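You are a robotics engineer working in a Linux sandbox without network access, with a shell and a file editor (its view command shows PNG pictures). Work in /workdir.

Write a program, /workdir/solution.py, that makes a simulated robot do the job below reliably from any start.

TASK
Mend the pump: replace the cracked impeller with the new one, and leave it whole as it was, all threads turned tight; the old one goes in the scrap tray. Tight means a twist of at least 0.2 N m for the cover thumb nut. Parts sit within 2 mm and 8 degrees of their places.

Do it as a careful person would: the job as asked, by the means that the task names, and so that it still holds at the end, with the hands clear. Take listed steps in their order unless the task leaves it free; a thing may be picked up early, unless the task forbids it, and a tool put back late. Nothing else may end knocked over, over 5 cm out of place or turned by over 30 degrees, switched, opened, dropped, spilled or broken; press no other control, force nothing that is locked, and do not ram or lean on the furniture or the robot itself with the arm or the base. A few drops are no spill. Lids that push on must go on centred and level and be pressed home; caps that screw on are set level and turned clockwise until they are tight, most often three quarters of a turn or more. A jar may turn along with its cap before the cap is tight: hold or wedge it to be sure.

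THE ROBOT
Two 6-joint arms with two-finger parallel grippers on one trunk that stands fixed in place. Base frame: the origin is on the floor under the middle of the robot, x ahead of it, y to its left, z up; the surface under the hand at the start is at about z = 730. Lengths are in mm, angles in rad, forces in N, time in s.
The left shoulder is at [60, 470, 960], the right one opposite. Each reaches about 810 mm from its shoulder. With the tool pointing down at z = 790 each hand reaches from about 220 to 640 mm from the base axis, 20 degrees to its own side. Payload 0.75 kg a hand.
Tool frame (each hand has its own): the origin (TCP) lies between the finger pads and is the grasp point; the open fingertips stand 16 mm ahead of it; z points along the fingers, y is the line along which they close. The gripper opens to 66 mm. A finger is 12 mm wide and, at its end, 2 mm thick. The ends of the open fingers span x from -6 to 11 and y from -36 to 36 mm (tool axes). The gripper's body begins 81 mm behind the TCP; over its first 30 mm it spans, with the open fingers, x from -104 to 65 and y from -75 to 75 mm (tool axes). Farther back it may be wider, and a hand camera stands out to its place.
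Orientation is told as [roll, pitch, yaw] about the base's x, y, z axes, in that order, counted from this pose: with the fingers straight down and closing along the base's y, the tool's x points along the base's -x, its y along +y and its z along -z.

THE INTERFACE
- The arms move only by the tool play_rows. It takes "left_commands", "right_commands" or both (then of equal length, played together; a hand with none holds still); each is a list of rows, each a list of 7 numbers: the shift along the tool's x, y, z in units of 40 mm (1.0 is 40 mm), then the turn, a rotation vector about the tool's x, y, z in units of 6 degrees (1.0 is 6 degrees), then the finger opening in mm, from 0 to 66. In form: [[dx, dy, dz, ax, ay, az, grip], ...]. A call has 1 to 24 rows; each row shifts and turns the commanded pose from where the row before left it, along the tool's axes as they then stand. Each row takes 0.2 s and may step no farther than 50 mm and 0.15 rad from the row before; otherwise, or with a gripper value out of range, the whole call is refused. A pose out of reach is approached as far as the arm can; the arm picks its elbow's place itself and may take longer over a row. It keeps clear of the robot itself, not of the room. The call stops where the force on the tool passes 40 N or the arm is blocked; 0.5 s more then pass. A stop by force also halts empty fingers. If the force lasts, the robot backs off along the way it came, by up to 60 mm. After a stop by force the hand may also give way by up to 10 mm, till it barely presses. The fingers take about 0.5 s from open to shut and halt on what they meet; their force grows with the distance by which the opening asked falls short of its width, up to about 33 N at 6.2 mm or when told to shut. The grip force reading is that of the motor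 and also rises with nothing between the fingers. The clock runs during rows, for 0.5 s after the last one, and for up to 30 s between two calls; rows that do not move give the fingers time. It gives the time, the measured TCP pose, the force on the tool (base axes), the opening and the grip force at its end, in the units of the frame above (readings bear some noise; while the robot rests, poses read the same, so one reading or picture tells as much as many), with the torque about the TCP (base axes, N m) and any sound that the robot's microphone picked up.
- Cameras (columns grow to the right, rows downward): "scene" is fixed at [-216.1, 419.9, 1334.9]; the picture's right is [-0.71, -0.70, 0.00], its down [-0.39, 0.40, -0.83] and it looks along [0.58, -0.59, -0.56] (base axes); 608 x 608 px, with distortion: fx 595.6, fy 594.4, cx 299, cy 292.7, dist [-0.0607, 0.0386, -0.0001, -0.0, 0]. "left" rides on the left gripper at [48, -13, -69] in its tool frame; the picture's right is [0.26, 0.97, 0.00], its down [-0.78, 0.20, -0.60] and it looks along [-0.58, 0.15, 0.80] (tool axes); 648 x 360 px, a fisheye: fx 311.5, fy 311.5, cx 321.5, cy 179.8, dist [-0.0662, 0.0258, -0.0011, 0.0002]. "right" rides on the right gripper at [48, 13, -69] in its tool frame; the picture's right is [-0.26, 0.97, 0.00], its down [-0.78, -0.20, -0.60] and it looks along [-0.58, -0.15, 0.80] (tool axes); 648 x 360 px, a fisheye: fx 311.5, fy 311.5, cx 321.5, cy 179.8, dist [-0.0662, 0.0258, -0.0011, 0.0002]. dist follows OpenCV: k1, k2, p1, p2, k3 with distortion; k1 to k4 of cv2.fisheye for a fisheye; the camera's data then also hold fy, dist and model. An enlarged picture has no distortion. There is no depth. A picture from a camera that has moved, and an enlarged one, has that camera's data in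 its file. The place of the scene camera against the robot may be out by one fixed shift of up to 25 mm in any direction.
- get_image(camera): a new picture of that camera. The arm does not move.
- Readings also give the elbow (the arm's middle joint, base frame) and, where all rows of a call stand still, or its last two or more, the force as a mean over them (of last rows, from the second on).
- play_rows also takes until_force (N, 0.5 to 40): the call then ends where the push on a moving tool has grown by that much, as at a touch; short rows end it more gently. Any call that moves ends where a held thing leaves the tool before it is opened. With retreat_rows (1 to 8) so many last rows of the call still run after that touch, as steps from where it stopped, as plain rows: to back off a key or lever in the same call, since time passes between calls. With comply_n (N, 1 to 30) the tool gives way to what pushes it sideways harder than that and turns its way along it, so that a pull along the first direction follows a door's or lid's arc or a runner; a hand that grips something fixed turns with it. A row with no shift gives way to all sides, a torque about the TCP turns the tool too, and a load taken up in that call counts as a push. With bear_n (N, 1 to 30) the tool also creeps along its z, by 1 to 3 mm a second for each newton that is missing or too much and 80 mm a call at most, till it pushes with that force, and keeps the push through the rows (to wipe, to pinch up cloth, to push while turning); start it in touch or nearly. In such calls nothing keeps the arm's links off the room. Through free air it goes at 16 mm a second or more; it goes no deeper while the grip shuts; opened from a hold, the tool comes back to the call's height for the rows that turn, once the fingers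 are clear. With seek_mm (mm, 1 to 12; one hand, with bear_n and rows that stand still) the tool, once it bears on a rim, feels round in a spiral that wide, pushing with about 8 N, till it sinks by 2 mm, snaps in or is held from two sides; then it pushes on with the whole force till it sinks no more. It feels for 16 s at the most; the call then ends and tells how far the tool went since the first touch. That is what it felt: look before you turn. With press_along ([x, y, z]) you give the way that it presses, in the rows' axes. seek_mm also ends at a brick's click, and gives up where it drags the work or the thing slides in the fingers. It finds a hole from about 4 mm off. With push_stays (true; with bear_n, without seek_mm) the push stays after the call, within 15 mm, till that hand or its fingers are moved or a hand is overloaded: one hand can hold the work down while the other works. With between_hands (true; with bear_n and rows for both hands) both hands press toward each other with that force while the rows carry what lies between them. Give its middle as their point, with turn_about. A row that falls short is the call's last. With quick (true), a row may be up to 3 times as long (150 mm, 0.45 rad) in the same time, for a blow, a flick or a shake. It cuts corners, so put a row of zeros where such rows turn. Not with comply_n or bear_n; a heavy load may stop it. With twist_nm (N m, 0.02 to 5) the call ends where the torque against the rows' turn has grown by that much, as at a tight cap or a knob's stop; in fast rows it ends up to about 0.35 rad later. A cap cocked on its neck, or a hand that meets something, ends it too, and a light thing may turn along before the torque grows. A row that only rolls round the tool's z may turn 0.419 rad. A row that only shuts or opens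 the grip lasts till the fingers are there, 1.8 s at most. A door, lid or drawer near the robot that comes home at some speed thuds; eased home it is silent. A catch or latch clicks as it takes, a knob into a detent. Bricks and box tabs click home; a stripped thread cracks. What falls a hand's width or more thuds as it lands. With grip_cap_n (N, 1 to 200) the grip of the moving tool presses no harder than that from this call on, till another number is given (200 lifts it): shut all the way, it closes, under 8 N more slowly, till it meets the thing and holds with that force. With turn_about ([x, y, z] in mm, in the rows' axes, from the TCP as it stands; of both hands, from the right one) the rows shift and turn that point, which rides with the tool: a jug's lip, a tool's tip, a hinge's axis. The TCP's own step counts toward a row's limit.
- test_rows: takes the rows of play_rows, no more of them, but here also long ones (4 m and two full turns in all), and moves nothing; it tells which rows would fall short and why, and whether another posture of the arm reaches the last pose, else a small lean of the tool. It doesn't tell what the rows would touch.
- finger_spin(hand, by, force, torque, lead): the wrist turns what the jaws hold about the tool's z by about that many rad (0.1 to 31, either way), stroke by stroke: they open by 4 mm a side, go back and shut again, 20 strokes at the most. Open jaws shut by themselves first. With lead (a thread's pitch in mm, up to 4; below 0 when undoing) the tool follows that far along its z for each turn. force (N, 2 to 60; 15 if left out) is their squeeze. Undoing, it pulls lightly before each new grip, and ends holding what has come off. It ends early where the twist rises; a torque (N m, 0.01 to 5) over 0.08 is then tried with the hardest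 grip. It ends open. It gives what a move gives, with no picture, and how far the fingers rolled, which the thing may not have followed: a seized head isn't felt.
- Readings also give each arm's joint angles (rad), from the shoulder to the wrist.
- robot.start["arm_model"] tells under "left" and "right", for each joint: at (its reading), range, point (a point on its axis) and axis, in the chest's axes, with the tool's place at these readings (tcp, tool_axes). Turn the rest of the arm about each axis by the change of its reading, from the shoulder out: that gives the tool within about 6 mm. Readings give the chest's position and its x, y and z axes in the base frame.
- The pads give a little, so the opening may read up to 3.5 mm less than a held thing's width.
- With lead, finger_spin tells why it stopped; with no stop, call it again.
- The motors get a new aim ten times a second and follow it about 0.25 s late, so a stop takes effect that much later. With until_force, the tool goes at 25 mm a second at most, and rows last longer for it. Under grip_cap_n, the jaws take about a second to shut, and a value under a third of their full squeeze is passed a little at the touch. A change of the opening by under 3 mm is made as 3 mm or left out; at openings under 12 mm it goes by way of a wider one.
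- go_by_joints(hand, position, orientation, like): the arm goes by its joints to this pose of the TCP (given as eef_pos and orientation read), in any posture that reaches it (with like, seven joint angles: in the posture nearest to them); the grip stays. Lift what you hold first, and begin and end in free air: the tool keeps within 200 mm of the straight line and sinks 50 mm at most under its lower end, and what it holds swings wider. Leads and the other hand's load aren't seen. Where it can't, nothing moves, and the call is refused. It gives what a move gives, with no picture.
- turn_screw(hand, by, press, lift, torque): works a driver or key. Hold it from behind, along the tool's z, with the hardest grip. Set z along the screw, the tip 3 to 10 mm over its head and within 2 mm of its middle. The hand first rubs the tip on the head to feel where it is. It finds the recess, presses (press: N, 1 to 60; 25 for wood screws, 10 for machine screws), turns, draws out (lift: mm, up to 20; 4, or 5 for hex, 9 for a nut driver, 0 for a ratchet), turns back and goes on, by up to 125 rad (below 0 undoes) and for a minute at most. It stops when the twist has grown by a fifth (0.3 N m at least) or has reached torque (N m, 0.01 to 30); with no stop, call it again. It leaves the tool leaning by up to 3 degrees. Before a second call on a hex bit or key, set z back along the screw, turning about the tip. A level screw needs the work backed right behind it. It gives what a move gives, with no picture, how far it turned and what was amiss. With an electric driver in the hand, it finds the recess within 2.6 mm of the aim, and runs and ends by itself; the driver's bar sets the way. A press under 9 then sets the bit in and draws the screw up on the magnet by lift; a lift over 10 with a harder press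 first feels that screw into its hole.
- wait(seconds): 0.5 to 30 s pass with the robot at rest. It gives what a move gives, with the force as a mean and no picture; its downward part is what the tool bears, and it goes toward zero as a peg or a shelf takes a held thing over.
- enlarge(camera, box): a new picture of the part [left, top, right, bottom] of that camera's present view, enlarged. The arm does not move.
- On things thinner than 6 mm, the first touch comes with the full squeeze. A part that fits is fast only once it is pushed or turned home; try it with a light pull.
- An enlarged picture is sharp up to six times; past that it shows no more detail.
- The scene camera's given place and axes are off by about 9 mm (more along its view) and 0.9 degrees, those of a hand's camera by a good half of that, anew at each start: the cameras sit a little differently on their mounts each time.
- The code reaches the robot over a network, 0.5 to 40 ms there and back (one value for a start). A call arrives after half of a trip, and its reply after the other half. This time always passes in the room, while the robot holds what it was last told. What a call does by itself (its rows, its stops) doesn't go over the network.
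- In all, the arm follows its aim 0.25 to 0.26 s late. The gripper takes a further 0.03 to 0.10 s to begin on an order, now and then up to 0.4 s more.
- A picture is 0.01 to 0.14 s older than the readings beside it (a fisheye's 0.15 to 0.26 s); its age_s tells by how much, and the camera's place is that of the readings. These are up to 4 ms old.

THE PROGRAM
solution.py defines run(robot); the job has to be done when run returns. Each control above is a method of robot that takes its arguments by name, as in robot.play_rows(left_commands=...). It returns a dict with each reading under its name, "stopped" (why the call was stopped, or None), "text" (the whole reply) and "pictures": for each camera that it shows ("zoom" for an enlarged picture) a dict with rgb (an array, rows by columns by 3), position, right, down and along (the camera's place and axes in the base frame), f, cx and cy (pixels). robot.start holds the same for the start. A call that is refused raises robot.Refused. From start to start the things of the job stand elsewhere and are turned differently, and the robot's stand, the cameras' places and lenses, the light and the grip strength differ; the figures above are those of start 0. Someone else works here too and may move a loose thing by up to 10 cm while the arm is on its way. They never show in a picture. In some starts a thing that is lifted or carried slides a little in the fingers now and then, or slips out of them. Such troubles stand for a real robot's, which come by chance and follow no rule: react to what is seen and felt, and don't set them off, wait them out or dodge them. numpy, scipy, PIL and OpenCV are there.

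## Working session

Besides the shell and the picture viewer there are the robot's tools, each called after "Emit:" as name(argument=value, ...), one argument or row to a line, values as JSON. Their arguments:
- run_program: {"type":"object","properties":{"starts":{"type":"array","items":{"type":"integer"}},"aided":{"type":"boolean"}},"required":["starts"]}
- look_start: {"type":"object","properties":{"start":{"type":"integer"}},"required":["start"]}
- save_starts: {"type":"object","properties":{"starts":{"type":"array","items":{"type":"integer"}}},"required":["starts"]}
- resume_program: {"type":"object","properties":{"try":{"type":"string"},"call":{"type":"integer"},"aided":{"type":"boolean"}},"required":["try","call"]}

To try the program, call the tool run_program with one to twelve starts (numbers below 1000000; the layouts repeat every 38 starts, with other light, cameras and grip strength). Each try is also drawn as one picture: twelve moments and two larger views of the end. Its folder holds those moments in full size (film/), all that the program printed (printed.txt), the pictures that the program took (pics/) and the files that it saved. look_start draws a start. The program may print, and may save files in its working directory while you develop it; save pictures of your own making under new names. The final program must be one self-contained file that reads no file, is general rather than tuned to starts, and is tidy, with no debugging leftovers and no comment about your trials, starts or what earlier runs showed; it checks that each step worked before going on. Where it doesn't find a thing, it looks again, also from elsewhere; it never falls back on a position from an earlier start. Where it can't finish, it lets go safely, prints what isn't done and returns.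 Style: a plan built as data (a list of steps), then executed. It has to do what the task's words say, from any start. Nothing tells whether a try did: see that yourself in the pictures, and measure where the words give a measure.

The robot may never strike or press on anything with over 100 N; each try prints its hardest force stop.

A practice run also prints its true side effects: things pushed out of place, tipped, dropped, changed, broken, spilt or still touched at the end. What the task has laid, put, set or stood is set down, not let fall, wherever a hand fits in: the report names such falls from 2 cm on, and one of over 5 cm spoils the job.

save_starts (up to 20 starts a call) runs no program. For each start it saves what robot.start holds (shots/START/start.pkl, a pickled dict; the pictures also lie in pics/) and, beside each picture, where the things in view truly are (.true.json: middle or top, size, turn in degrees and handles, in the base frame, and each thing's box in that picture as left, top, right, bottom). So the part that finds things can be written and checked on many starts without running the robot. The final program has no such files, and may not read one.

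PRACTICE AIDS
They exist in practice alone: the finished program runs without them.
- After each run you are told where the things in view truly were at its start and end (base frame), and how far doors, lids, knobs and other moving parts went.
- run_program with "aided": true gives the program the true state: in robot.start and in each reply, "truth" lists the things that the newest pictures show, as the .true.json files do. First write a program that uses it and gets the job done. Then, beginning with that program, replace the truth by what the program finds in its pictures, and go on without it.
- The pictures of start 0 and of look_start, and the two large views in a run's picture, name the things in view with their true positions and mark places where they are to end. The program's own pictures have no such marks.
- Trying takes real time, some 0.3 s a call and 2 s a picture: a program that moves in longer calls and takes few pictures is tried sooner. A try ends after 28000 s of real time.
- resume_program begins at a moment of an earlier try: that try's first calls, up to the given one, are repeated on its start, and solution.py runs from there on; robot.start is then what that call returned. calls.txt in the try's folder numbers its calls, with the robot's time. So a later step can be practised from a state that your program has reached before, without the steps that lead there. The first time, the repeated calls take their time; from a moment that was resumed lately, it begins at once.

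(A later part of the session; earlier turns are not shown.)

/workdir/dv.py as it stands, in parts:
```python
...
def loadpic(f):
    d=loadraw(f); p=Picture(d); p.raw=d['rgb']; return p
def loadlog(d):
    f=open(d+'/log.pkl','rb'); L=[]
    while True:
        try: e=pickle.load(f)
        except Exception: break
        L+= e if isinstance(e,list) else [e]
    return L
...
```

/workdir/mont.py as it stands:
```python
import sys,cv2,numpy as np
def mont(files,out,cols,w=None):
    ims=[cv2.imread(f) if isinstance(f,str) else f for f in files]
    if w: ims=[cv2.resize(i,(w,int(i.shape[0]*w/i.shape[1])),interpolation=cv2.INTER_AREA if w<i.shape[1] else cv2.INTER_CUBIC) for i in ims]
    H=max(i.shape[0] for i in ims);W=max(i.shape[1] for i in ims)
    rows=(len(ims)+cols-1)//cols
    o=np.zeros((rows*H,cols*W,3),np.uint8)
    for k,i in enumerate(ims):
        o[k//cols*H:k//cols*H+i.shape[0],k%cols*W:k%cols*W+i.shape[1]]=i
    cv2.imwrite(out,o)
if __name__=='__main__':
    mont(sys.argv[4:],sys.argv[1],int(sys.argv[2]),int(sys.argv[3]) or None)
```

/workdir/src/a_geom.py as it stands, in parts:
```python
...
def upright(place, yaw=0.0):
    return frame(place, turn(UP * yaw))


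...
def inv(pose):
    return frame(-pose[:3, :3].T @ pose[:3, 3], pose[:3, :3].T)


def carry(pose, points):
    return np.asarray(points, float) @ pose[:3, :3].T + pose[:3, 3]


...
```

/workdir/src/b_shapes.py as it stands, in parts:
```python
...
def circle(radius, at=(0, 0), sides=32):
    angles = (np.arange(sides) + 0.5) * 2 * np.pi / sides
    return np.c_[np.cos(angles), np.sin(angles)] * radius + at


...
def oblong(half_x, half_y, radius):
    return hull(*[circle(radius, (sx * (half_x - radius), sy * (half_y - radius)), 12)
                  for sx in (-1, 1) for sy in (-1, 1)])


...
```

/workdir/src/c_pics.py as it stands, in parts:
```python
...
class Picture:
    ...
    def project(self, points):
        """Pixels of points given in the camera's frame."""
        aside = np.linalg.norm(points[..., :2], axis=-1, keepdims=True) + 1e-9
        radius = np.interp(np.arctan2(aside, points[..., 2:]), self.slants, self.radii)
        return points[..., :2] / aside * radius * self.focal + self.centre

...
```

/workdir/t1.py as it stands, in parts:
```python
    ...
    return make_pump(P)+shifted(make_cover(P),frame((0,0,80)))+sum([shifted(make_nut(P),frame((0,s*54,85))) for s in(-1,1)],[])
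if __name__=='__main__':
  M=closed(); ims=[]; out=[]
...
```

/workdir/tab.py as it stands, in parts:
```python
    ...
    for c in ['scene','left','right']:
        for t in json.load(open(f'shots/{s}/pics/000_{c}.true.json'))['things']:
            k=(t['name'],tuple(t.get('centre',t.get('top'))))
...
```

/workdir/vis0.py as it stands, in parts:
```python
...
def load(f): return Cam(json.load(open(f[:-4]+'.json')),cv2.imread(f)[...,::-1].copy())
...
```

Emit:
run_program(
  starts=[0],
  aided=true,
)

```text
start 0: the program ran to its end; ended at 234 s after 148 calls; force stops 1, the hardest at 47 N; side effects: none; picture: runs/014_start0/film.png
truly, at the start (base frame, mm): new impeller middle [271.0, -202.0, 752.0], turned 128.0 degrees; pump cover middle [350.0, 45.0, 821.0], turned -90.0 degrees; cover thumb nut middle [350.0, 99.0, 822.0], turned -90.0 degrees; cover thumb nut middle [350.0, -9.0, 822.0], turned -90.0 degrees; pump scrap top [340.0, 195.0, 734.0], turned -90.0 degrees; scrap tray middle [340.0, 195.0, 741.0], turned -90.0 degrees; leaflet middle [639.0, 18.0, 856.0], turned -82.0 degrees; black lead boot middle [425.0, -381.0, 754.0], turned 0.0 degrees; black coil lead middle [540.0, -381.0, 752.0]
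truly, at the end (base frame, mm): new impeller middle [271.0, -202.0, 752.0], turned 128.0 degrees; pump cover middle [350.0, 46.0, 821.0], turned -90.0 degrees; cover thumb nut middle [261.0, 125.0, 737.0], turned 46.0 degrees; cover thumb nut middle [350.0, -9.0, 828.0], turned -94.0 degrees; pump scrap top [344.0, 198.0, 734.0], turned -90.0 degrees; scrap tray middle [344.0, 198.0, 741.0], turned -90.0 degrees; leaflet middle [639.0, 18.0, 856.0], turned -82.0 degrees; black lead boot middle [425.0, -381.0, 754.0], turned 0.0 degrees
```

```bash
cd /workdir; cat runs/014_start0/dev.txt | cut -c1-210 | head -150
```

```text
left 0.9788855599519036 [ 42.21 -11.8  -64.74]
right 0.9866327742502298 [ 44.53  11.97 -75.91]
loc 0.75 426 [-2.52 -5.33 -4.84] [ 0.79 -1.74 -4.01]
loc 0.85 389 [ 0.37 -0.76  0.63] [-0.2   0.13 -0.02]
loc 0.78 578 [-0.47 -0.25  0.89] [0.32 0.02 0.13]
   miss [-1.05  0.81 -2.21] [ 0.07 -0.    0.16] [  3.77   6.39  18.83  -2.47 -13.96  -2.33]
   miss [-0.76  0.02  0.09] [ 0.07 -0.    0.28] [  5.     4.94  19.34  -2.36 -12.74   6.34]
   miss [ 0.04 -0.88  1.2 ] [ 0.03 -0.05  0.22] [ 6.06  6.02 13.11 -2.69  3.   10.17]
   miss [ 0.81 -1.67  0.95] [-0.41 -0.3   0.15] [ 6.26  4.17  2.9  -1.05 -4.71 11.49]
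   miss [ 0.38 -0.94  0.63] [-0.32 -0.1  -0.42] [ 5.71  4.38 -1.1   0.97 -8.67  1.77]
   miss [ 0.35  0.79 -0.2 ] [-0.16  0.14 -0.24] [ 2.83  4.68 -0.38  5.14 -6.82 -8.29]
loc 0.74 647 [0.   0.04 0.57] [ 0.05 -0.03 -0.  ]
at 18.8 nut in tool [ 1.75  0.03 10.13] roll -1.277 lag [-3.  4. 10.  5. -4. -1.] F [-1.7, 2.3, 1.1] M [-0.18, -0.11, -0.01] 43.9 0.1 None
[[ -2.83 -34.    -0.26  -1.5  -12.08  -2.3 ]
 [  2.74   6.22  17.9    3.04  -1.63   2.26]]
shut 20.1 nut in tool [1.39 0.24 9.83] roll -1.277 lag [  0. -14.   7.   2.  -6.  -0.] F [4.7, -5.5, 0.9] M [0.22, 0.4, 0.04] 24.8 32.4 None
rolled 0.64 22.8 nut in tool [ 0.95  0.27 12.27] roll 2.709 lag [  2. -40.   3.   2.  13.  13.] F [4.5, -6.2, -19.5] M [-0.23, -0.25, -0.04] 24.8 32.9 None
back 26.8 nut in tool [ 0.32  1.62 11.86] roll -2.876 lag [  1. -14.   7.   4.  -4. -14.] F [2.0, -1.7, -0.9] M [0.09, 0.02, -0.01] 35.7 0.1 None
   miss [-0.94 -1.31 -0.25] [-0.79  0.07  0.32] [  0.68 -13.89   7.31   4.18  -3.7  -14.32]
shut 27.9 nut in tool [ 0.51  0.62 11.89] roll -2.878 lag [ -2. -13.   7.  -1.  -4.   2.] F [3.3, -5.3, 1.6] M [0.0, 0.34, -0.01] 24.5 33.0 None
rolled 1.53 31.4 nut in tool [ 1.08  0.15 14.35] roll 2.705 lag [  1. -40.   3.  -1.  16.  15.] F [4.8, -8.8, -16.0] M [-0.13, -0.05, -0.05] 24.1 32.9 None
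back 35.2 nut in tool [ 0.15  0.72 14.68] roll -2.882 lag [  0. -13.   8.   2.  -2. -13.] F [4.4, -5.2, 0.2] M [0.15, 0.11, 0.02] 36.0 0.0 None
   miss [-0.6  -0.42 -2.16] [-0.77 -0.08  0.6 ] [  0.14 -12.59   7.73   1.55  -2.36 -12.55]
shut 36.3 nut in tool [-0.04  0.46 14.4 ] roll -2.881 lag [ -1. -14.   8.   1.  -4.  -1.] F [3.2, -5.1, 2.0] M [0.21, 0.22, 0.02] 24.8 32.7 None
rolled 2.42 39.9 nut in tool [-0.29 -0.11 17.29] roll 2.703 lag [ -0. -39.   4.  -3.  18.  15.] F [6.5, -8.4, -18.0] M [-0.17, 0.03, 0.04] 24.1 32.9 None
back 43.8 nut in tool [-0.73 -0.15 17.62] roll -2.888 lag [  1. -12.   6.   1.  -1.  -8.] F [4.0, -4.0, -0.4] M [0.06, 0.1, 0.01] 36.0 0.0 None
   miss [-0.88  0.81 -4.19] [-0.56 -0.17  0.83] [  0.93 -11.67   6.11   0.62  -0.59  -8.37]
   miss [ 0.87 -0.81  1.61] [-0.32 -0.13  0.59] [ -2.42 -11.82   3.48   3.62   2.14   2.66]
shut 46.1 nut in tool [ 1.52  0.5  11.7 ] roll -2.886 lag [ -0. -14.   5.   3.  -3.   1.] F [3.8, -5.6, -0.2] M [0.07, 0.19, 0.01] 24.8 33.1 None
rolled 3.31 49.6 nut in tool [ 2.34  0.02 16.51] roll 2.7 lag [  2. -38.   6.   0.   7.  13.] F [4.9, -7.0, -7.2] M [-0.21, -0.07, -0.09] 24.8 33.3 None
back 53.7 nut in tool [ 1.79  1.69 16.92] roll -2.895 lag [  0. -13.   4.   2.  -2.  -4.] F [2.7, -2.8, -1.2] M [0.14, 0.07, 0.01] 35.7 0.1 None
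   miss [ 0.17 -2.07 -2.65] [-0.96 -0.5   1.12] [  0.28 -12.66   3.84   1.59  -1.67  -4.25]
   miss [-1.12  0.16 -2.32] [-0.31 -0.13  0.48] [  0.46 -12.68  13.05   4.78  -7.45   1.73]
shut 56.0 nut in tool [-0.36  0.25 16.62] roll -2.885 lag [ -0. -15.   6.   0.  -6.  -0.] F [0.3, -1.4, 0.0] M [0.06, 0.17, 0.07] 24.1 32.8 None
rolled 4.20 59.5 nut in tool [ 0.42  0.07 20.66] roll 2.697 lag [ -1. -39.   4.   1.   9.  17.] F [2.8, -5.5, -13.5] M [-0.28, -0.16, -0.02] 24.1 32.8 None
back 63.6 nut in tool [ 0.5   0.73 21.17] roll -2.897 lag [ -0. -11.   1.   4.  -1.  -6.] F [0.2, -0.7, -1.1] M [0.14, 0.01, 0.0] 36.0 0.1 None
   miss [-0.4  -0.49 -5.97] [-0.96 -0.5   1.3 ] [ -0.25 -11.09   1.4    3.56  -1.13  -5.77]
   miss [-1.63  2.12 -3.47] [ 0.04 -0.04  0.59] [ -2.04 -11.61  14.14   3.06  -4.35   3.07]
   miss [-0.04 -0.8   0.57] [-0.15 -0.12  0.07] [ -1.26 -10.56   7.29   4.18   0.62   1.28]
shut 67.0 nut in tool [ 0.9   0.28 14.53] roll -2.88 lag [ -1. -14.   5.   1.  -1.   1.] F [4.3, -5.2, -0.2] M [0.08, 0.21, 0.02] 24.8 32.6 None
rolled 5.09 70.5 nut in tool [ 0.19 -0.17 19.31] roll 2.707 lag [ -1. -38.   5.   2.  14.  12.] F [9.5, -14.9, -11.5] M [0.03, 0.16, -0.07] 24.1 32.9 None
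back 74.4 nut in tool [ 0.38  0.44 19.21] roll -2.881 lag [  0. -13.   2.   3.   2. -12.] F [1.3, -0.9, -1.5] M [-0.06, -0.04, 0.02] 36.0 0.1 None
   miss [-0.28 -0.29 -3.12] [-0.5  -0.21  0.31] [  0.21 -12.54   1.71   2.83   1.69 -12.35]
   miss [-1.54  0.09 -1.86] [-0.08 -0.09  0.53] [  1.02 -13.28  11.45   1.87  -3.67   7.24]
   miss [-1.04  0.1  -1.26] [-0.08 -0.04 -0.33] [  2.45 -12.95  14.07   4.4   -5.9   -1.79]
shut 77.9 nut in tool [-0.36  0.03 17.15] roll -2.871 lag [ -2. -14.   4.   3.  -1.  -2.] F [4.3, -4.4, 0.1] M [0.09, 0.18, 0.01] 24.8 32.5 None
rolled 5.98 81.4 nut in tool [ 0.52  0.08 21.4 ] roll 2.713 lag [  1. -38.   3.  -1.  10.  13.] F [6.2, -9.0, -9.6] M [-0.13, 0.04, -0.03] 24.8 33.1 None
back 85.4 nut in tool [ 0.34  0.61 21.8 ] roll -2.875 lag [ -0. -13.   5.   3.  -3. -13.] F [0.5, 0.3, -1.9] M [-0.16, -0.11, -0.02] 35.7 0.0 None
   miss [-0.44 -0.35 -4.82] [-0.73 -0.34 -0.02] [ -0.43 -13.19   4.75   3.44  -2.56 -13.2 ]
   miss [-0.49  0.46 -2.96] [-0.22 -0.2   0.42] [  0.22 -12.79  13.05   1.6   -9.19  -2.91]
shut 87.7 nut in tool [-0.23  0.29 19.84] roll -2.884 lag [ -0. -14.   5.   3.  -4.  -2.] F [2.9, -4.2, 2.7] M [0.16, 0.24, 0.02] 24.5 32.9 None
rolled 6.88 91.2 nut in tool [ 1.34 -0.75 27.66] roll 2.699 lag [ -2. -31.   4.   2.  -1.  15.] F [3.2, -5.3, -3.4] M [0.05, -0.04, 0.0] 24.1 33.2 None
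lifted 92.8 nut in tool [ 2.92 -0.41 56.81] roll 2.707 lag [ -0. -33.  -6.   2.   2.   8.] F [0.0, 1.6, -5.2] M [-0.08, -0.16, 0.01] 24.1 32.9 None
down 101.9 nut in tool [ 1.42 -2.01 14.36] roll -0.074 lag [ -1.  24.   8.  11. -12.  -4.] F [-2.4, 3.5, 17.9] M [0.25, 0.23, 0.0] 24.1 32.6 None
loc 0.83 395 [ 0.13 -0.01 -0.78] [-0.18 -0.01 -0.09]
loc 0.75 255 [ 0.05  0.43 -0.16] [ 0.18 -0.28 -0.04]
loc 0.56 267 [-0.51  0.05  0.09] [-0.34 -0.13  0.1 ]
   miss [-0.69  0.47  0.36] [-0.31 -0.04  0.21] [  3.56  -3.24  28.98   5.88 -17.43  -3.5 ]
loc 0.6 253 [-0.51 -0.16  0.02] [-0.04 -0.03  0.03]
at 113.2 nut in tool [ 0.86 -0.68 10.63] roll -1.275 lag [  4.  -3.  29.   6. -17.  -3.] F [2.6, -2.9, 2.8] M [0.13, 0.13, 0.0] 44.2 0.1 None
[[ -4.41 -21.32 -17.28   1.53 -12.48  -6.33]
 [  3.78   0.5   22.25   3.63   8.74   2.51]]
shut 115.0 nut in tool [ 1.42  0.07 10.31] roll -1.275 lag [ -1. -12.   5.   1.  -6.  -2.] F [1.0, -3.7, 1.3] M [0.28, 0.17, -0.01] 24.5 32.7 None
rolled 0.64 117.8 nut in tool [ 0.49 -0.61 14.45] roll 2.708 lag [  1. -37.  13.   1.   1.  14.] F [2.2, -4.4, -9.8] M [-0.01, 0.23, 0.01] 24.1 31.9 None
back 121.7 nut in tool [-0.69 -0.89 17.92] roll -2.885 lag [ -0. -10.  13.   3.  -8.  -9.] F [0.6, -1.4, 0.3] M [0.13, 0.06, 0.0] 36.0 0.1 None
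   miss [-0.36  1.53 -6.25] [-1.21 -0.78  0.72] [-0.2  -9.84 13.11  3.4  -8.3  -8.71]
   miss [-0.6  -0.38  2.46] [-1.13 -0.71  0.43] [ -1.56 -21.28  14.08   3.84  -4.22   3.1 ]
shut 124.0 nut in tool [ 0.3  -0.13  9.39] roll -2.881 lag [ -1. -11.   2.  -1.  -1.  -3.] F [-8.4, 13.2, 0.4] M [-0.26, -0.14, -0.03] 24.8 33.2 None
rolled 1.53 127.6 nut in tool [ 0.76 -0.82 12.6 ] roll 2.71 lag [ -2. -37.   8.   3.   5.   7.] F [4.6, -8.6, -10.5] M [-0.04, 0.1, -0.06] 24.8 33.6 None
back 131.6 nut in tool [-1.19 -0.49 17.21] roll -2.881 lag [  0. -10.  15.   5.  -8. -11.] F [0.5, -1.1, 0.4] M [0.02, -0.02, 0.02] 35.7 0.1 None
   miss [-1.02  1.56 -4.63] [-1.52 -0.97  0.45] [  0.22 -10.36  15.5    5.29  -8.04 -11.23]
   miss [ 0.18 -0.29  3.4 ] [-1.6  -1.04  0.61] [  0.29 -26.05  18.67   5.    -9.06   5.77]
   miss [ 0.13 -0.17  3.35] [-1.08 -0.84  0.08] [  1.   -31.77  20.05   3.02  -8.44   5.22]
   miss [ 0.42 -0.46  3.35] [-1.04 -0.8   0.02] [  3.   -41.08  28.49   0.67 -16.47   5.93]
   miss [ 0.44 -1.7   3.13] [-0.85 -0.43  0.02] [  3.62 -40.06  17.72   2.91 -10.73   4.61]
   miss [-0.31 -0.68 -0.51] [-0.61 -0.19 -0.1 ] [  3.7  -36.13  -6.39   5.84   1.52   1.9 ]
shut 138.4 nut in tool [ 0.41 -0.01 14.45] roll -2.87 lag [ -1. -16.   8.   1.  -3.  -1.] F [-1.3, 1.7, 0.5] M [-0.02, 0.16, 0.05] 24.5 32.9 None
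rolled 2.42 141.9 nut in tool [ 1.33 -0.44 18.26] roll 2.715 lag [ -0. -42.  11.   1.   2.  14.] F [3.4, -6.3, -8.7] M [-0.27, -0.03, -0.03] 24.1 33.4 None
back 145.9 nut in tool [ 1.16  0.07 19.67] roll -2.873 lag [ -0. -16.   7.   2.  -3. -13.] F [0.2, -0.2, 0.2] M [0.05, 0.04, -0.01] 36.0 0.0 None
   miss [ 0.43 -0.36 -6.26] [-1.16 -0.77  0.03] [ -0.03 -15.96   7.15   2.37  -3.33 -12.73]
   miss [-0.45  0.88 -2.32] [-0.61 -0.47  0.88] [  0.38 -16.02  18.36   1.79  -6.78   2.34]
shut 148.2 nut in tool [-0.19 -0.41 15.74] roll -2.888 lag [ -1. -19.   7.   3.  -3.  -1.] F [0.2, 0.8, -0.3] M [0.15, 0.04, -0.04] 24.5 32.8 None
rolled 3.31 151.8 nut in tool [ 0.42 -0.9  19.56] roll 2.698 lag [ -2. -40.   7.   3.   6.  12.] F [-1.5, 0.8, -12.8] M [-0.28, -0.01, 0.0] 24.1 32.6 None
back 155.7 nut in tool [ 0.38 -0.16 22.07] roll -2.893 lag [ -0. -17.  12.   6.  -8. -10.] F [-6.2, 8.5, -1.5] M [-0.13, -0.13, -0.06] 36.0 0.1 None
   miss [-0.05  0.43 -7.75] [-1.54 -0.77  1.25] [ -0.12 -16.9   11.95   6.17  -7.83 -10.09]
   miss [-0.57  0.58 -2.19] [-1.   -0.83  0.43] [ -1.37 -30.07  22.03   3.64 -11.24   1.96]
shut 158.0 nut in tool [-0.29 -0.06 16.51] roll -2.884 lag [ -0. -17.   5.   3.  -1.   0.] F [-0.9, 1.2, 1.3] M [0.0, -0.03, 0.01] 24.8 33.0 None
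rolled 4.20 161.5 nut in tool [ 0.79 -0.7  20.81] roll 2.702 lag [ -2. -41.  12.   2.   1.  12.] F [-1.5, 0.9, -11.7] M [-0.23, -0.05, -0.01] 24.8 32.6 None
back 165.5 nut in tool [ 0.36 -0.23 23.55] roll -2.891 lag [  1. -16.  12.   3.  -7.  -8.] F [-6.8, 10.3, -1.4] M [-0.07, -0.11, -0.02] 35.7 0.0 None
   miss [-0.16  0.57 -8.33] [-1.68 -1.27  0.97] [  0.53 -16.08  11.99   2.84  -6.68  -8.36]
   miss [-0.21  0.4  -1.96] [-1.36 -1.12  0.5 ] [  1.13 -31.07  24.24   0.24 -14.53   3.44]
shut 167.7 nut in tool [ 0.21  0.08 16.87] roll -2.884 lag [  0. -17.   4.   3.  -1.  -1.] F [-2.2, 0.9, -0.3] M [-0.02, -0.09, 0.01] 24.5 32.9 None
rolled 5.09 171.4 nut in tool [ 1.18 -0.81 20.77] roll 2.71 lag [ -1. -38.   4.   1.   8.   4.] F [6.6, -11.1, -9.2] M [0.05, 0.21, -0.04] 24.1 33.4 None
back 175.3 nut in tool [ 1.16  0.35 21.97] roll -2.879 lag [  0. -17.  10.   4.  -6. -12.] F [0.9, -2.2, 0.0] M [0.11, 0.02, -0.02] 36.0 0.0 None
   miss [ 0.08 -0.38 -5.91] [-1.99 -1.48  0.23] [  0.37 -17.1    9.76   4.45  -6.19 -12.33]
   miss [ 0.   -0.44  2.17] [-1.68 -1.13  0.39] [  2.75 -35.35  19.53   2.92 -10.24   3.13]
   miss [ 0.22 -0.94  4.84] [-1.4  -0.71 -0.19] [  2.62 -41.39  16.28   6.68  -6.43  -3.43]
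   miss [ 0.04 -0.31  1.17] [-0.68 -0.43  0.07] [  3.15 -40.27  14.12   5.65  -4.97  -1.99]
shut 179.9 nut in tool [ 0.83 -0.04 14.73] roll -2.875 lag [ -1. -18.  -0.   3.   4.  -1.] F [-3.1, 2.8, -0.8] M [-0.14, -0.18, -0.01] 24.8 32.9 None
rolled 5.98 183.6 nut in tool [ 2.   -0.56 21.13] roll 2.717 lag [ -0. -38.   6.   2.   3.   5.] F [4.1, -6.9, -5.6] M [-0.14, 0.08, -0.06] 24.1 32.9 None
lifted 185.6 nut in tool [ 2.91  0.22 53.95] roll 2.721 lag [-0.  0. -0.  0.  0.  0.] F [2.3, -2.4, 0.3] M [0.09, 0.02, 0.0] 0.0 24.3 stopped in row 6 (left hand): the held thing left the tool; the commanded po
down 195.0 nut in tool [ 4.55  4.05 13.27] roll -0.078 lag [-4. 18. -4. -2. -2. -3.] F [-3.1, 5.0, 3.4] M [0.21, 0.06, 0.0] 0.0 25.2 None
loc 0.86 252 [ 0.19 -0.25  1.13] [ 0.11  0.24 -0.19]
loc 0.82 213 [-0.24 -0.02 -0.65] [ 0.03  0.01 -0.03]
   miss [ 0.56 -0.68  4.53] [-0.28 -0.24 -0.28] [ -3.73 -11.24   4.82  -0.22  -0.62  -6.76]
   miss [ 0.69 -1.22  4.35] [-0.48 -0.35 -0.27] [ -3.46 -12.12 -21.94  -0.64  19.13  -9.79]
   miss [ 0.62 -0.65  2.25] [-0.53 -0.49  0.36] [  0.62 -12.41 -26.38  -2.12  22.53  -1.25]
   miss [-0.6   1.35 -1.68] [-0.36 -0.33  0.36] [  0.07 -12.06 -19.    -2.39  18.54   4.67]
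   miss [-1.23  1.49 -0.3 ] [-0.23 -0.21 -0.16] [ -1.86 -13.41  -1.7   -1.92  10.42   0.95]
   miss [ 0.6  -1.86  4.07] [-0.63 -0.44 -0.27] [  1.89 -31.09  -2.3   -1.92   7.67  -3.65]
shut 215.7 nut in tool [-2.06  0.3   9.27] roll -0.08 lag [ -0. -21. -12.  -1.  14.  -1.] F [4.2, -7.7, 6.0] M [0.02, 0.31, 0.02] 29.2 33.4 None
up 217.9 nut in tool [-2.95  0.57 13.18] roll -0.077 lag [  2. -59. -19.  -2.  16.  -3.] F [1.1, -0.4, -8.8] M [-0.15, -0.09, 0.08] 28.9 33.1 None
up 220.5 nut in tool [-4.13  1.88 53.35] roll -0.076 lag [ 0. -0.  0.  0. -0. -0.] F [3.1, -4.0, 1.8] M [0.13, 0.04, -0.03] 0.0 25.5 stopped in row 7 (left hand): the held thing left the tool; the commanded pos
loc 0.78 380 [-8.97  6.69  3.71] [ 0.23 -1.21 -1.04]
loc 0.77 408 [0.01 0.19 0.27] [0.03 0.14 0.01]
loc 0.65 309 [1.27 0.29 0.22] [-0.01  0.16  0.01]
loc 0.66 357 [-2.03  0.1  -0.5 ] [ 0.01 -0.31 -0.06]
loc 0.6 240 [ 0.77 -0.46  0.36] [0.08 0.03 0.  ]
```

```bash
cd /workdir && python3 - <<'EOF'
from dv import *
L=loadlog('runs/014_start0')
for e in L:
    if e['r'].get('stopped'): print(e['n'],e['name'],e['r']['time_s'],e['r']['stopped']); print(e['r']['text'])
EOF
ls runs/014_start0/pics | grep png | tr '\n' ' '
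```

```text
102 play_rows 185.6 stopped in row 6 (left hand): the held thing left the tool; the commanded pose is now the measured one
time_s: 185.6
left_eef_pos: [354.2, -2.7, 872.3]
left_orientation: [0.005, -0.054, 1.7]
left_ft_force: [2.3, -2.4, 0.3]
left_moment: [0.09, 0.02, 0.0]
left_opening: 0.0
left_finger_force: 24.3
left_joint angles: [1.021, 0.88, 0.0, 0.805, -0.017, 1.508, 2.721]
left_elbow: [201.1, 241.0, 1106.0]
right_eef_pos: [277.1, -355.0, 1059.0]
right_orientation: [0.022, -0.028, -0.003]
right_ft_force: [0.3, -1.0, 0.1]
right_moment: [0.01, -0.01, -0.01]
right_opening: 66.0
right_finger_force: 0.0
right_joint angles: [0.482, -0.398, 0.0, 1.97, 0.007, 1.532, 0.483]
right_elbow: [6.1, -498.1, 1260.2]
left joints allow a turn about the tool's z of: [5.76, -0.349]
chest position: [-0.1, 0.1, 960.1]
chest axes: [[1.0, 0.0, 0.0], [0.0, 1.0, 0.0], [0.0, 0.0, 1.0]]
stopped in row 6 (left hand): the held thing left the tool; the commanded pose is now the measured one
111 play_rows 202.4 stopped in row 4 (left hand): the force on the tool passed its limit at 47 N (the readings are from after the stop) (hand on the robot's body); the commanded pose is now the measured one
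time_s: 202.4
left_eef_pos: [245.9, 37.0, 761.3]
left_orientation: [-0.018, 0.017, -1.236]
left_ft_force: [-0.5, -2.6, 2.8]
left_moment: [0.17, -0.08, -0.08]
left_opening: 43.2
left_finger_force: 0.1
left_joint angles: [1.159, 0.712, 0.0, 1.534, 0.021, 0.916, -0.091]
left_elbow: [156.9, 249.0, 1147.9]
right_eef_pos: [277.2, -355.0, 1059.1]
right_orientation: [0.022, -0.029, -0.003]
right_ft_force: [0.7, 0.0, -0.3]
right_moment: [0.03, 0.02, -0.01]
right_opening: 66.0
right_finger_force: 0.1
right_joint angles: [0.482, -0.398, 0.0, 1.97, 0.007, 1.532, 0.483]
right_elbow: [6.1, -498.1, 1260.2]
left joints allow a turn about the tool's z of: [2.967, -3.142]
chest position: [0.0, -0.3, 959.9]
chest axes: [[1.0, 0.0, 0.0001], [0.0, 1.0, 0.0], [-0.0001, 0.0, 1.0]]
stops so far: 1, the hardest at 47 N
stopped in row 4 (left hand): the force on the tool passed its limit at 47 N (the readings are from after the stop) (hand on the robot's body); the commanded pose is now the measured one
129 play_rows 220.5 stopped in row 7 (left hand): the held thing left the tool; the commanded pose is now the measured one
time_s: 220.5
left_eef_pos: [350.0, 52.5, 873.5]
left_orientation: [0.003, 0.056, -1.044]
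left_ft_force: [3.1, -4.0, 1.8]
left_moment: [0.13, 0.04, -0.03]
left_opening: 0.0
left_finger_force: 25.5
left_joint angles: [0.967, 0.667, 0.0, 1.196, -0.009, 1.335, -0.075]
left_elbow: [192.0, 279.0, 1159.0]
right_eef_pos: [277.1, -355.0, 1059.1]
right_orientation: [0.022, -0.029, -0.002]
right_ft_force: [-0.7, 0.1, 0.1]
right_moment: [-0.02, -0.03, 0.0]
right_opening: 66.0
right_finger_force: 0.0
right_joint angles: [0.482, -0.398, 0.0, 1.97, 0.007, 1.532, 0.483]
right_elbow: [6.1, -498.1, 1260.2]
left joints allow a turn about the tool's z of: [2.967, -3.142]
chest position: [0.0, -0.3, 959.9]
chest axes: [[1.0, 0.0, 0.0], [0.0, 1.0, 0.0], [0.0, 0.0, 1.0]]
stops so far: 1, the hardest at 47 N
stopped in row 7 (left hand): the held thing left the tool; the commanded pose is now the measured one
000_left.png 000_right.png 000_scene.png 003_left.png 006_left.png 008_left.png 018_left.png 031_left.png 049_left.png 061_left.png 064_left.png 067_left.png 073_left.png 076_left.png 078_left.png 081_left.png 083_left.png 103_left.png 119_left.png 126_left.png 128_left.png 130_left.png 136_left.png 139_left.png 140_zoom.png 141_zoom.png 144_left.png 154_left.png 158_left.png 161_left.png 163_right.png 164_zoom.png 166_right.png 168_zoom.png 170_right.png 171_zoom.png 173_right.png 174_zoom.png 176_right.png 177_zoom.png 
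```

```bash
cd /workdir && python3 - <<'EOF'
from dv import *
L=loadlog('runs/014_start0')
for e in L[103:114]:
    r=e['r']
    if e['name']=='play_rows':
        print(e['n'],r['time_s'],r['left_eef_pos'],r['left_orientation'],r['left_ft_force'],r['stopped']); 
        if e['n']in(110,111): print(np.array(e['kw']['left_commands'])*[40,40,40,6,6,6,1])
        print([l for l in r['text'].split('\n') if not l.startswith(('left_','right_','chest','time_s'))])
EOF
cd runs/014_start0/pics; python3 ../../../mont.py ../../../v/m.png 3 648 061_left.png 064_left.png 067_left.png 073_left.png 126_left.png 130_left.png 136_left.png 163_right.png 173_right.png
```

```text
104 190.8 [263.0, 52.2, 890.7] [0.007, 0.021, -1.205] [5.4, -9.9, -1.9] None
["left joints allow a turn about the tool's z of: [2.967, -3.142]"]
106 192.6 [265.6, 51.0, 775.9] [0.007, 0.023, -1.199] [0.8, -0.5, 2.7] None
["left joints allow a turn about the tool's z of: [2.967, -3.142]"]
107 195.0 [261.9, 46.8, 746.9] [-0.002, 0.023, -1.203] [-3.1, 5.0, 3.4] None
["left joints allow a turn about the tool's z of: [2.967, -3.142]"]
108 195.7 [261.0, 48.1, 746.7] [-0.002, 0.032, -1.204] [-2.0, 4.2, -0.9] None
["left joints allow a turn about the tool's z of: [2.967, -3.142]"]
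109 201.2 [244.5, 41.0, 747.3] [-0.019, 0.033, -1.236] [-11.3, 2.2, -2.8] None
["left joints allow a turn about the tool's z of: [2.967, -3.142]"]
111 202.4 [245.9, 37.0, 761.3] [-0.018, 0.017, -1.236] [-0.5, -2.6, 2.8] stopped in row 4 (left hand): the force on the tool passed its limit at 47 N (the readings are from after the stop) (hand on the robot's body); the commanded pose is now the measured one
[[ -4.6  -16.24 -10.73   0.78  -0.62   1.73  44.  ]
 [  2.1    4.73 -34.44  -0.26   0.04  -0.44  44.  ]
 [  2.09   4.91 -34.42  -0.3    0.04  -0.49  44.  ]
 [  2.07   5.11 -34.39  -0.33   0.05  -0.54  44.  ]
 [  2.05   5.32 -34.36  -0.36   0.05  -0.6   44.  ]
 [  0.     0.     0.     0.     0.     0.    44.  ]]
["left joints allow a turn about the tool's z of: [2.967, -3.142]", 'stops so far: 1, the hardest at 47 N', "stopped in row 4 (left hand): the force on the tool passed its limit at 47 N (the readings are from after the stop) (hand on the robot's body); the commanded pose is now the measured one"]
112 204.3 [350.6, 54.3, 878.5] [0.0, 0.058, -1.042] [-2.1, 1.9, -2.9] None
["left joints allow a turn about the tool's z of: [2.967, -3.142]", 'stops so far: 1, the hardest at 47 N']
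```

View /workdir/v/m.png

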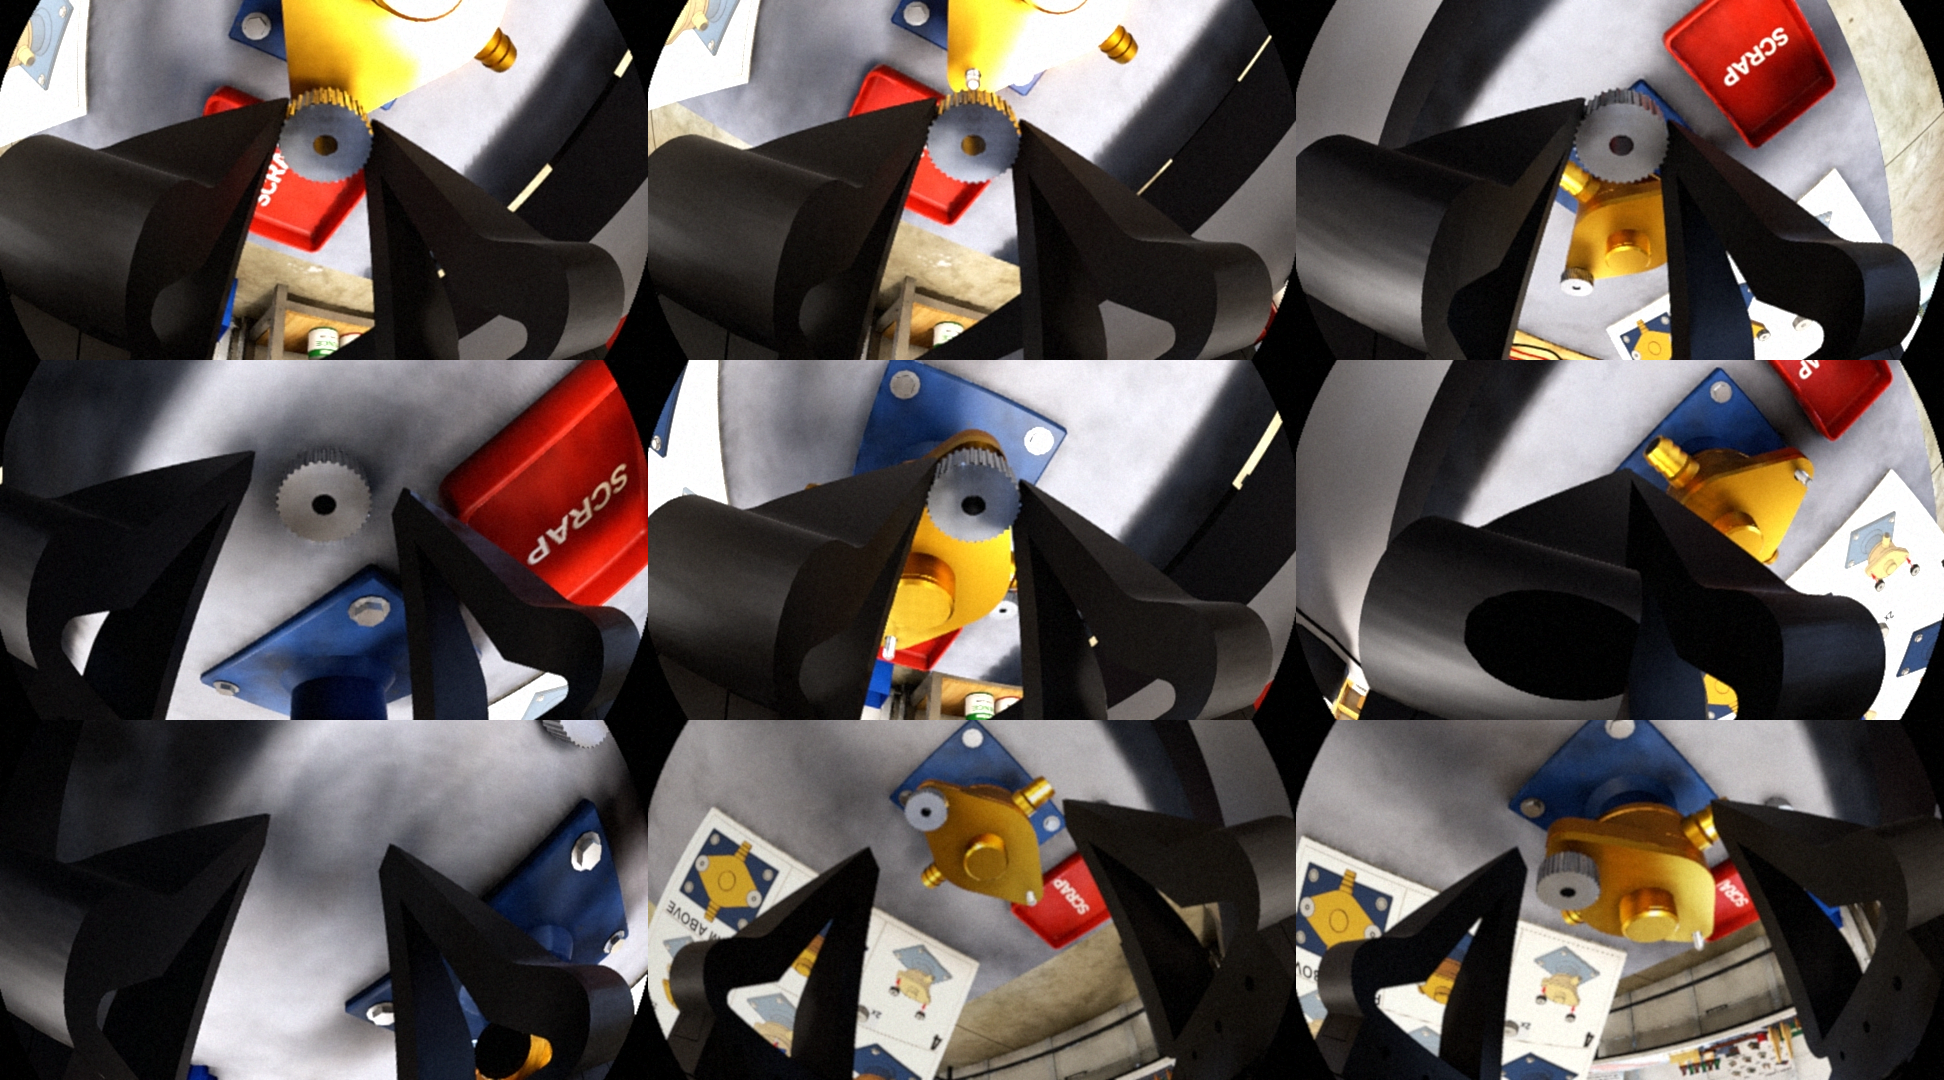

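```bash
cd /workdir && cat > t5.py <<'EOF'
from dv import *
ims=[]
for s in(0,5,10,18,24,33):
    p=loadpic(f'shots/{s}/pics/000_scene.png'); im=cv2.resize(p.raw[...,::-1],None,fx=1,fy=1)
    im=(255*(im/255.)**.6).astype(np.uint8)
    for x,z,c in((150,833,(0,255,0)),(180,833,(0,255,255)),(210,833,(0,0,255))):
        for y in range(-700,701,20):
            q=carry(inv(p.pose),[x,y,z])
            if q[2]>0: cv2.circle(im,tuple(p.project(q).round().astype(int)),1,c,-1)
    ims.append(im)
mont(ims,'v/m.png',3)
EOF
python3 t5.py
```

```text
(no output)
```

View /workdir/v/m.png

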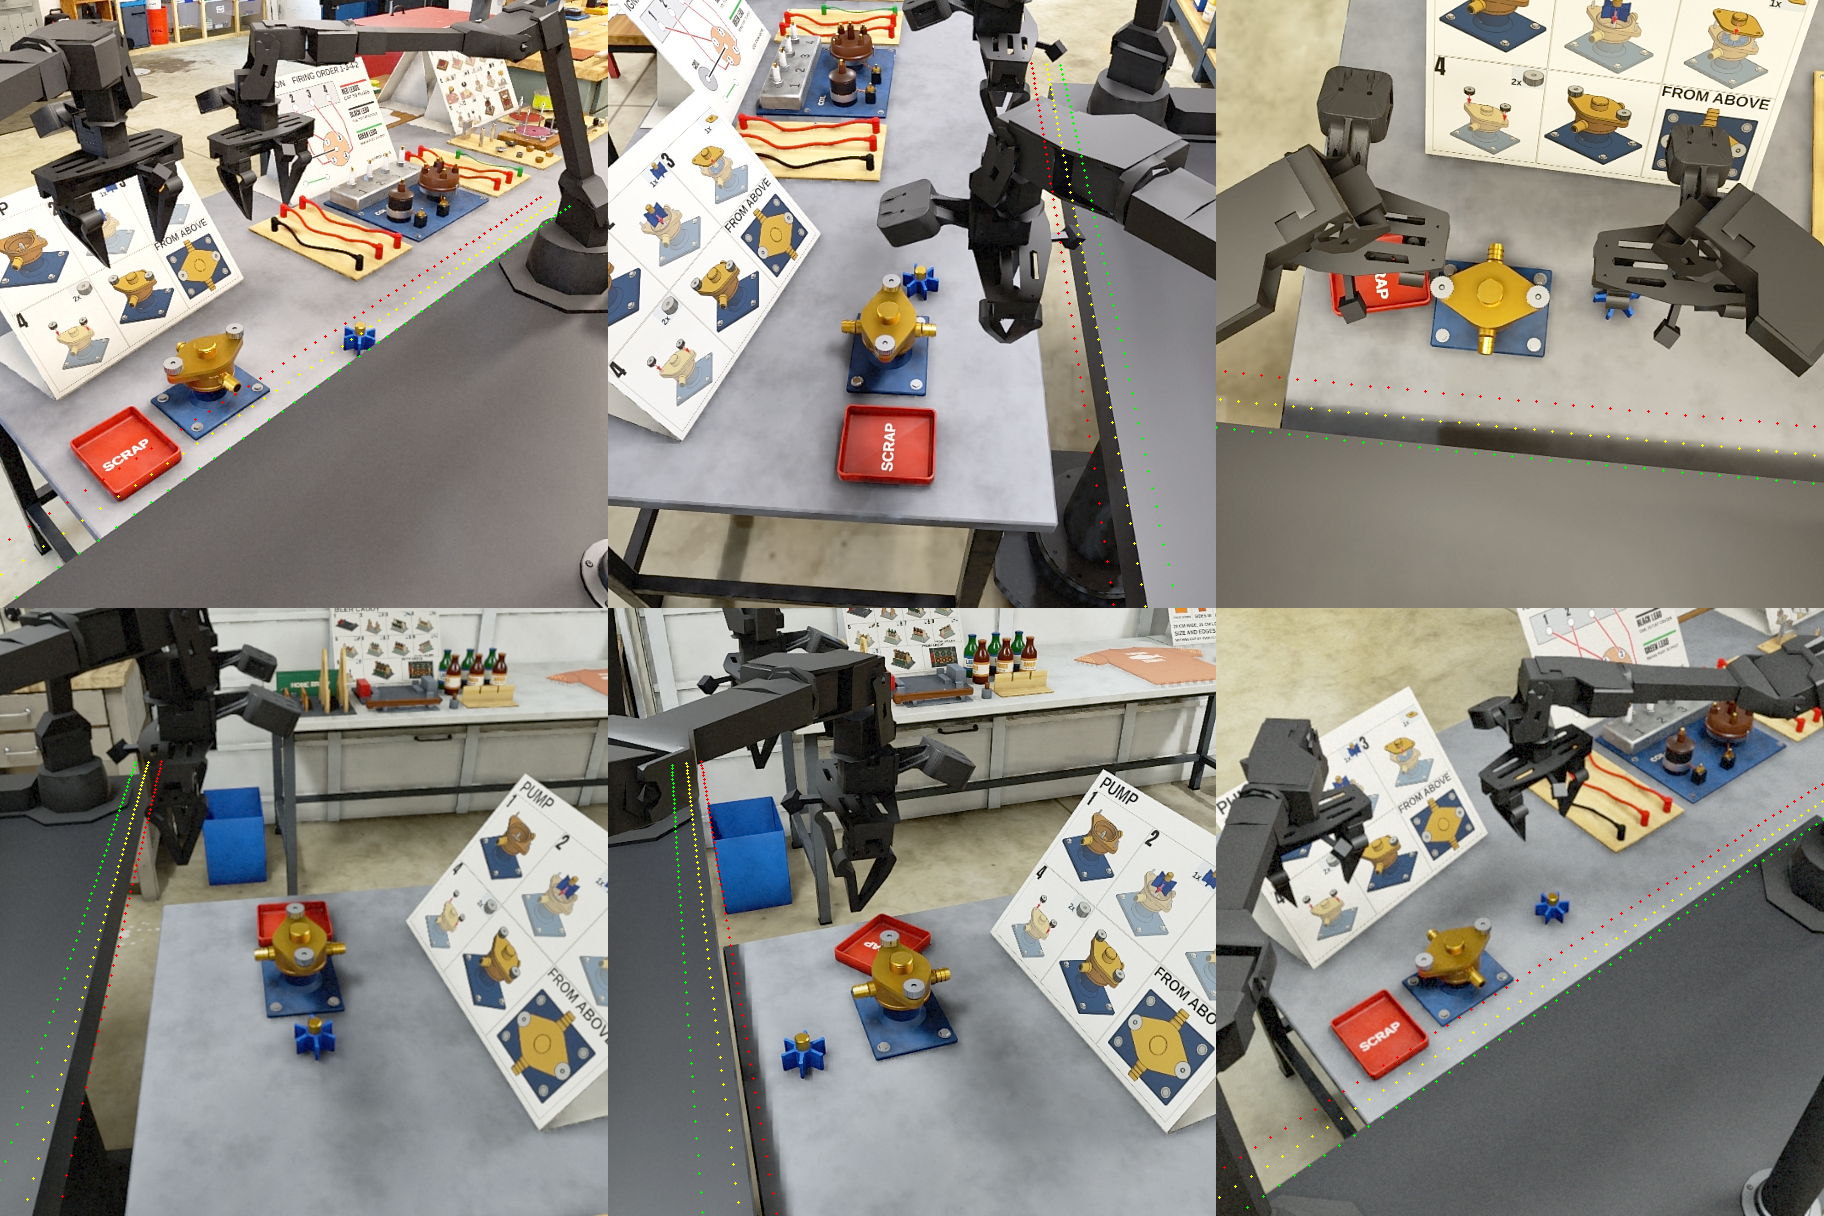

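```bash
cd /workdir && cat > t6.py <<'EOF'
from dv import *
def truth(s):
    T={}
    for c in('scene','left','right'):
        for t in json.load(open(f'shots/{s}/pics/000_{c}.true.json'))['things']: T.setdefault(t['name'],t)
    return T
if __name__=='__main__':
  ims=[]
  for s in range(38):
    T=truth(s); c=np.array(T['pump cover']['centre'][:2]); im=np.full((700,520,3),255,np.uint8)
    f=lambda p:(np.array(p)[...,:2]*[1,-1]+[-100,350]+[0,c[1]]).astype(np.int32)
    cv2.rectangle(im,(0,0),(75,700),(90,90,90),-1)
    cv2.fillPoly(im,[f(oblong(56,71,2)+c)],(255,120,0)); cv2.circle(im,f(T['new impeller']['centre']).tolist(),29,(255,0,0),-1)
    t=T['scrap tray']; cv2.fillPoly(im,[f(carry(upright(t['centre'],np.radians(t['yaw'])),np.c_[oblong(50,60,2),np.zeros(len(oblong(50,60,2)))]))],(0,0,255))
    if 'leaflet' in T:
        t=T['leaflet']; P=upright(t['centre'],np.radians(t['yaw'])); q=carry(P,[[-210,-107,0],[210,-107,0],[210,107,0],[-210,107,0]])
        cv2.polylines(im,[f(q)],1,(0,0,0),2)
        print(s,'foot rel pump',(q[:2,:2]-c).round().tolist(),'imp->foot',round(-carry(inv(P),T['new impeller']['centre'])[1]-107),round(carry(inv(P),T['new impeller']['centre'])[0]),'tray->foot',round(-carry(inv(P),T['scrap tray']['centre'])[1]-107),'pump',round(-carry(inv(P),[*c,0])[1]-107))
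    for sg in(1,-1): cv2.circle(im,f([60,470*sg]).tolist(),572,(0,180,0),1)
    cv2.putText(im,str(s),(100,40),0,1.3,(0,0,0),2); ims.append(cv2.resize(im,None,fx=.37,fy=.37,interpolation=cv2.INTER_AREA))
  mont(ims,'v/m.png',10)
EOF
python3 t6.py
```

```text
0 foot rel pump [[154.0, 166.0], [212.0, -250.0]] imp->foot 288 167 tray->foot 164 pump 175
2 foot rel pump [[204.0, 121.0], [138.0, -294.0]] imp->foot 296 169 tray->foot 184 pump 183
3 foot rel pump [[170.0, 88.0], [264.0, -322.0]] imp->foot 149 -13 tray->foot 306 pump 185
4 foot rel pump [[173.0, 124.0], [159.0, -296.0]] imp->foot 158 52 tray->foot 184 pump 169
9 foot rel pump [[143.0, 141.0], [273.0, -259.0]] imp->foot 259 -22 tray->foot 114 pump 180
10 foot rel pump [[193.0, 107.0], [179.0, -313.0]] imp->foot 157 54 tray->foot 164 pump 190
11 foot rel pump [[102.0, 107.0], [211.0, -299.0]] imp->foot 160 27 tray->foot 270 pump 127
12 foot rel pump [[193.0, 132.0], [251.0, -284.0]] imp->foot 269 51 tray->foot 198 pump 209
13 foot rel pump [[197.0, 197.0], [183.0, -223.0]] imp->foot 148 147 tray->foot 206 pump 190
15 foot rel pump [[163.0, 149.0], [221.0, -267.0]] imp->foot 90 37 tray->foot 215 pump 182
16 foot rel pump [[124.0, 199.0], [110.0, -221.0]] imp->foot 138 167 tray->foot 133 pump 117
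17 foot rel pump [[218.0, 181.0], [88.0, -219.0]] imp->foot 69 187 tray->foot 207 pump 152
19 foot rel pump [[171.0, 126.0], [157.0, -294.0]] imp->foot 209 142 tray->foot 163 pump 167
23 foot rel pump [[194.0, 220.0], [180.0, -200.0]] imp->foot 64 -92 tray->foot 188 pump 187
24 foot rel pump [[189.0, 141.0], [226.0, -278.0]] imp->foot 344 -56 tray->foot 173 pump 201
25 foot rel pump [[245.0, 117.0], [158.0, -294.0]] imp->foot 144 -104 tray->foot 256 pump 215
28 foot rel pump [[172.0, 120.0], [164.0, -300.0]] imp->foot 86 25 tray->foot 154 pump 170
29 foot rel pump [[159.0, 173.0], [115.0, -245.0]] imp->foot 143 200 tray->foot 165 pump 140
32 foot rel pump [[154.0, 126.0], [205.0, -290.0]] imp->foot 86 26 tray->foot 139 pump 168
33 foot rel pump [[164.0, 163.0], [244.0, -250.0]] imp->foot 217 126 tray->foot 173 pump 192
35 foot rel pump [[106.0, 116.0], [236.0, -284.0]] imp->foot 209 15 tray->foot 88 pump 137
36 foot rel pump [[197.0, 117.0], [139.0, -299.0]] imp->foot 310 -19 tray->foot 198 pump 179
37 foot rel pump [[210.0, 130.0], [166.0, -288.0]] imp->foot 321 19 tray->foot 220 pump 195
```

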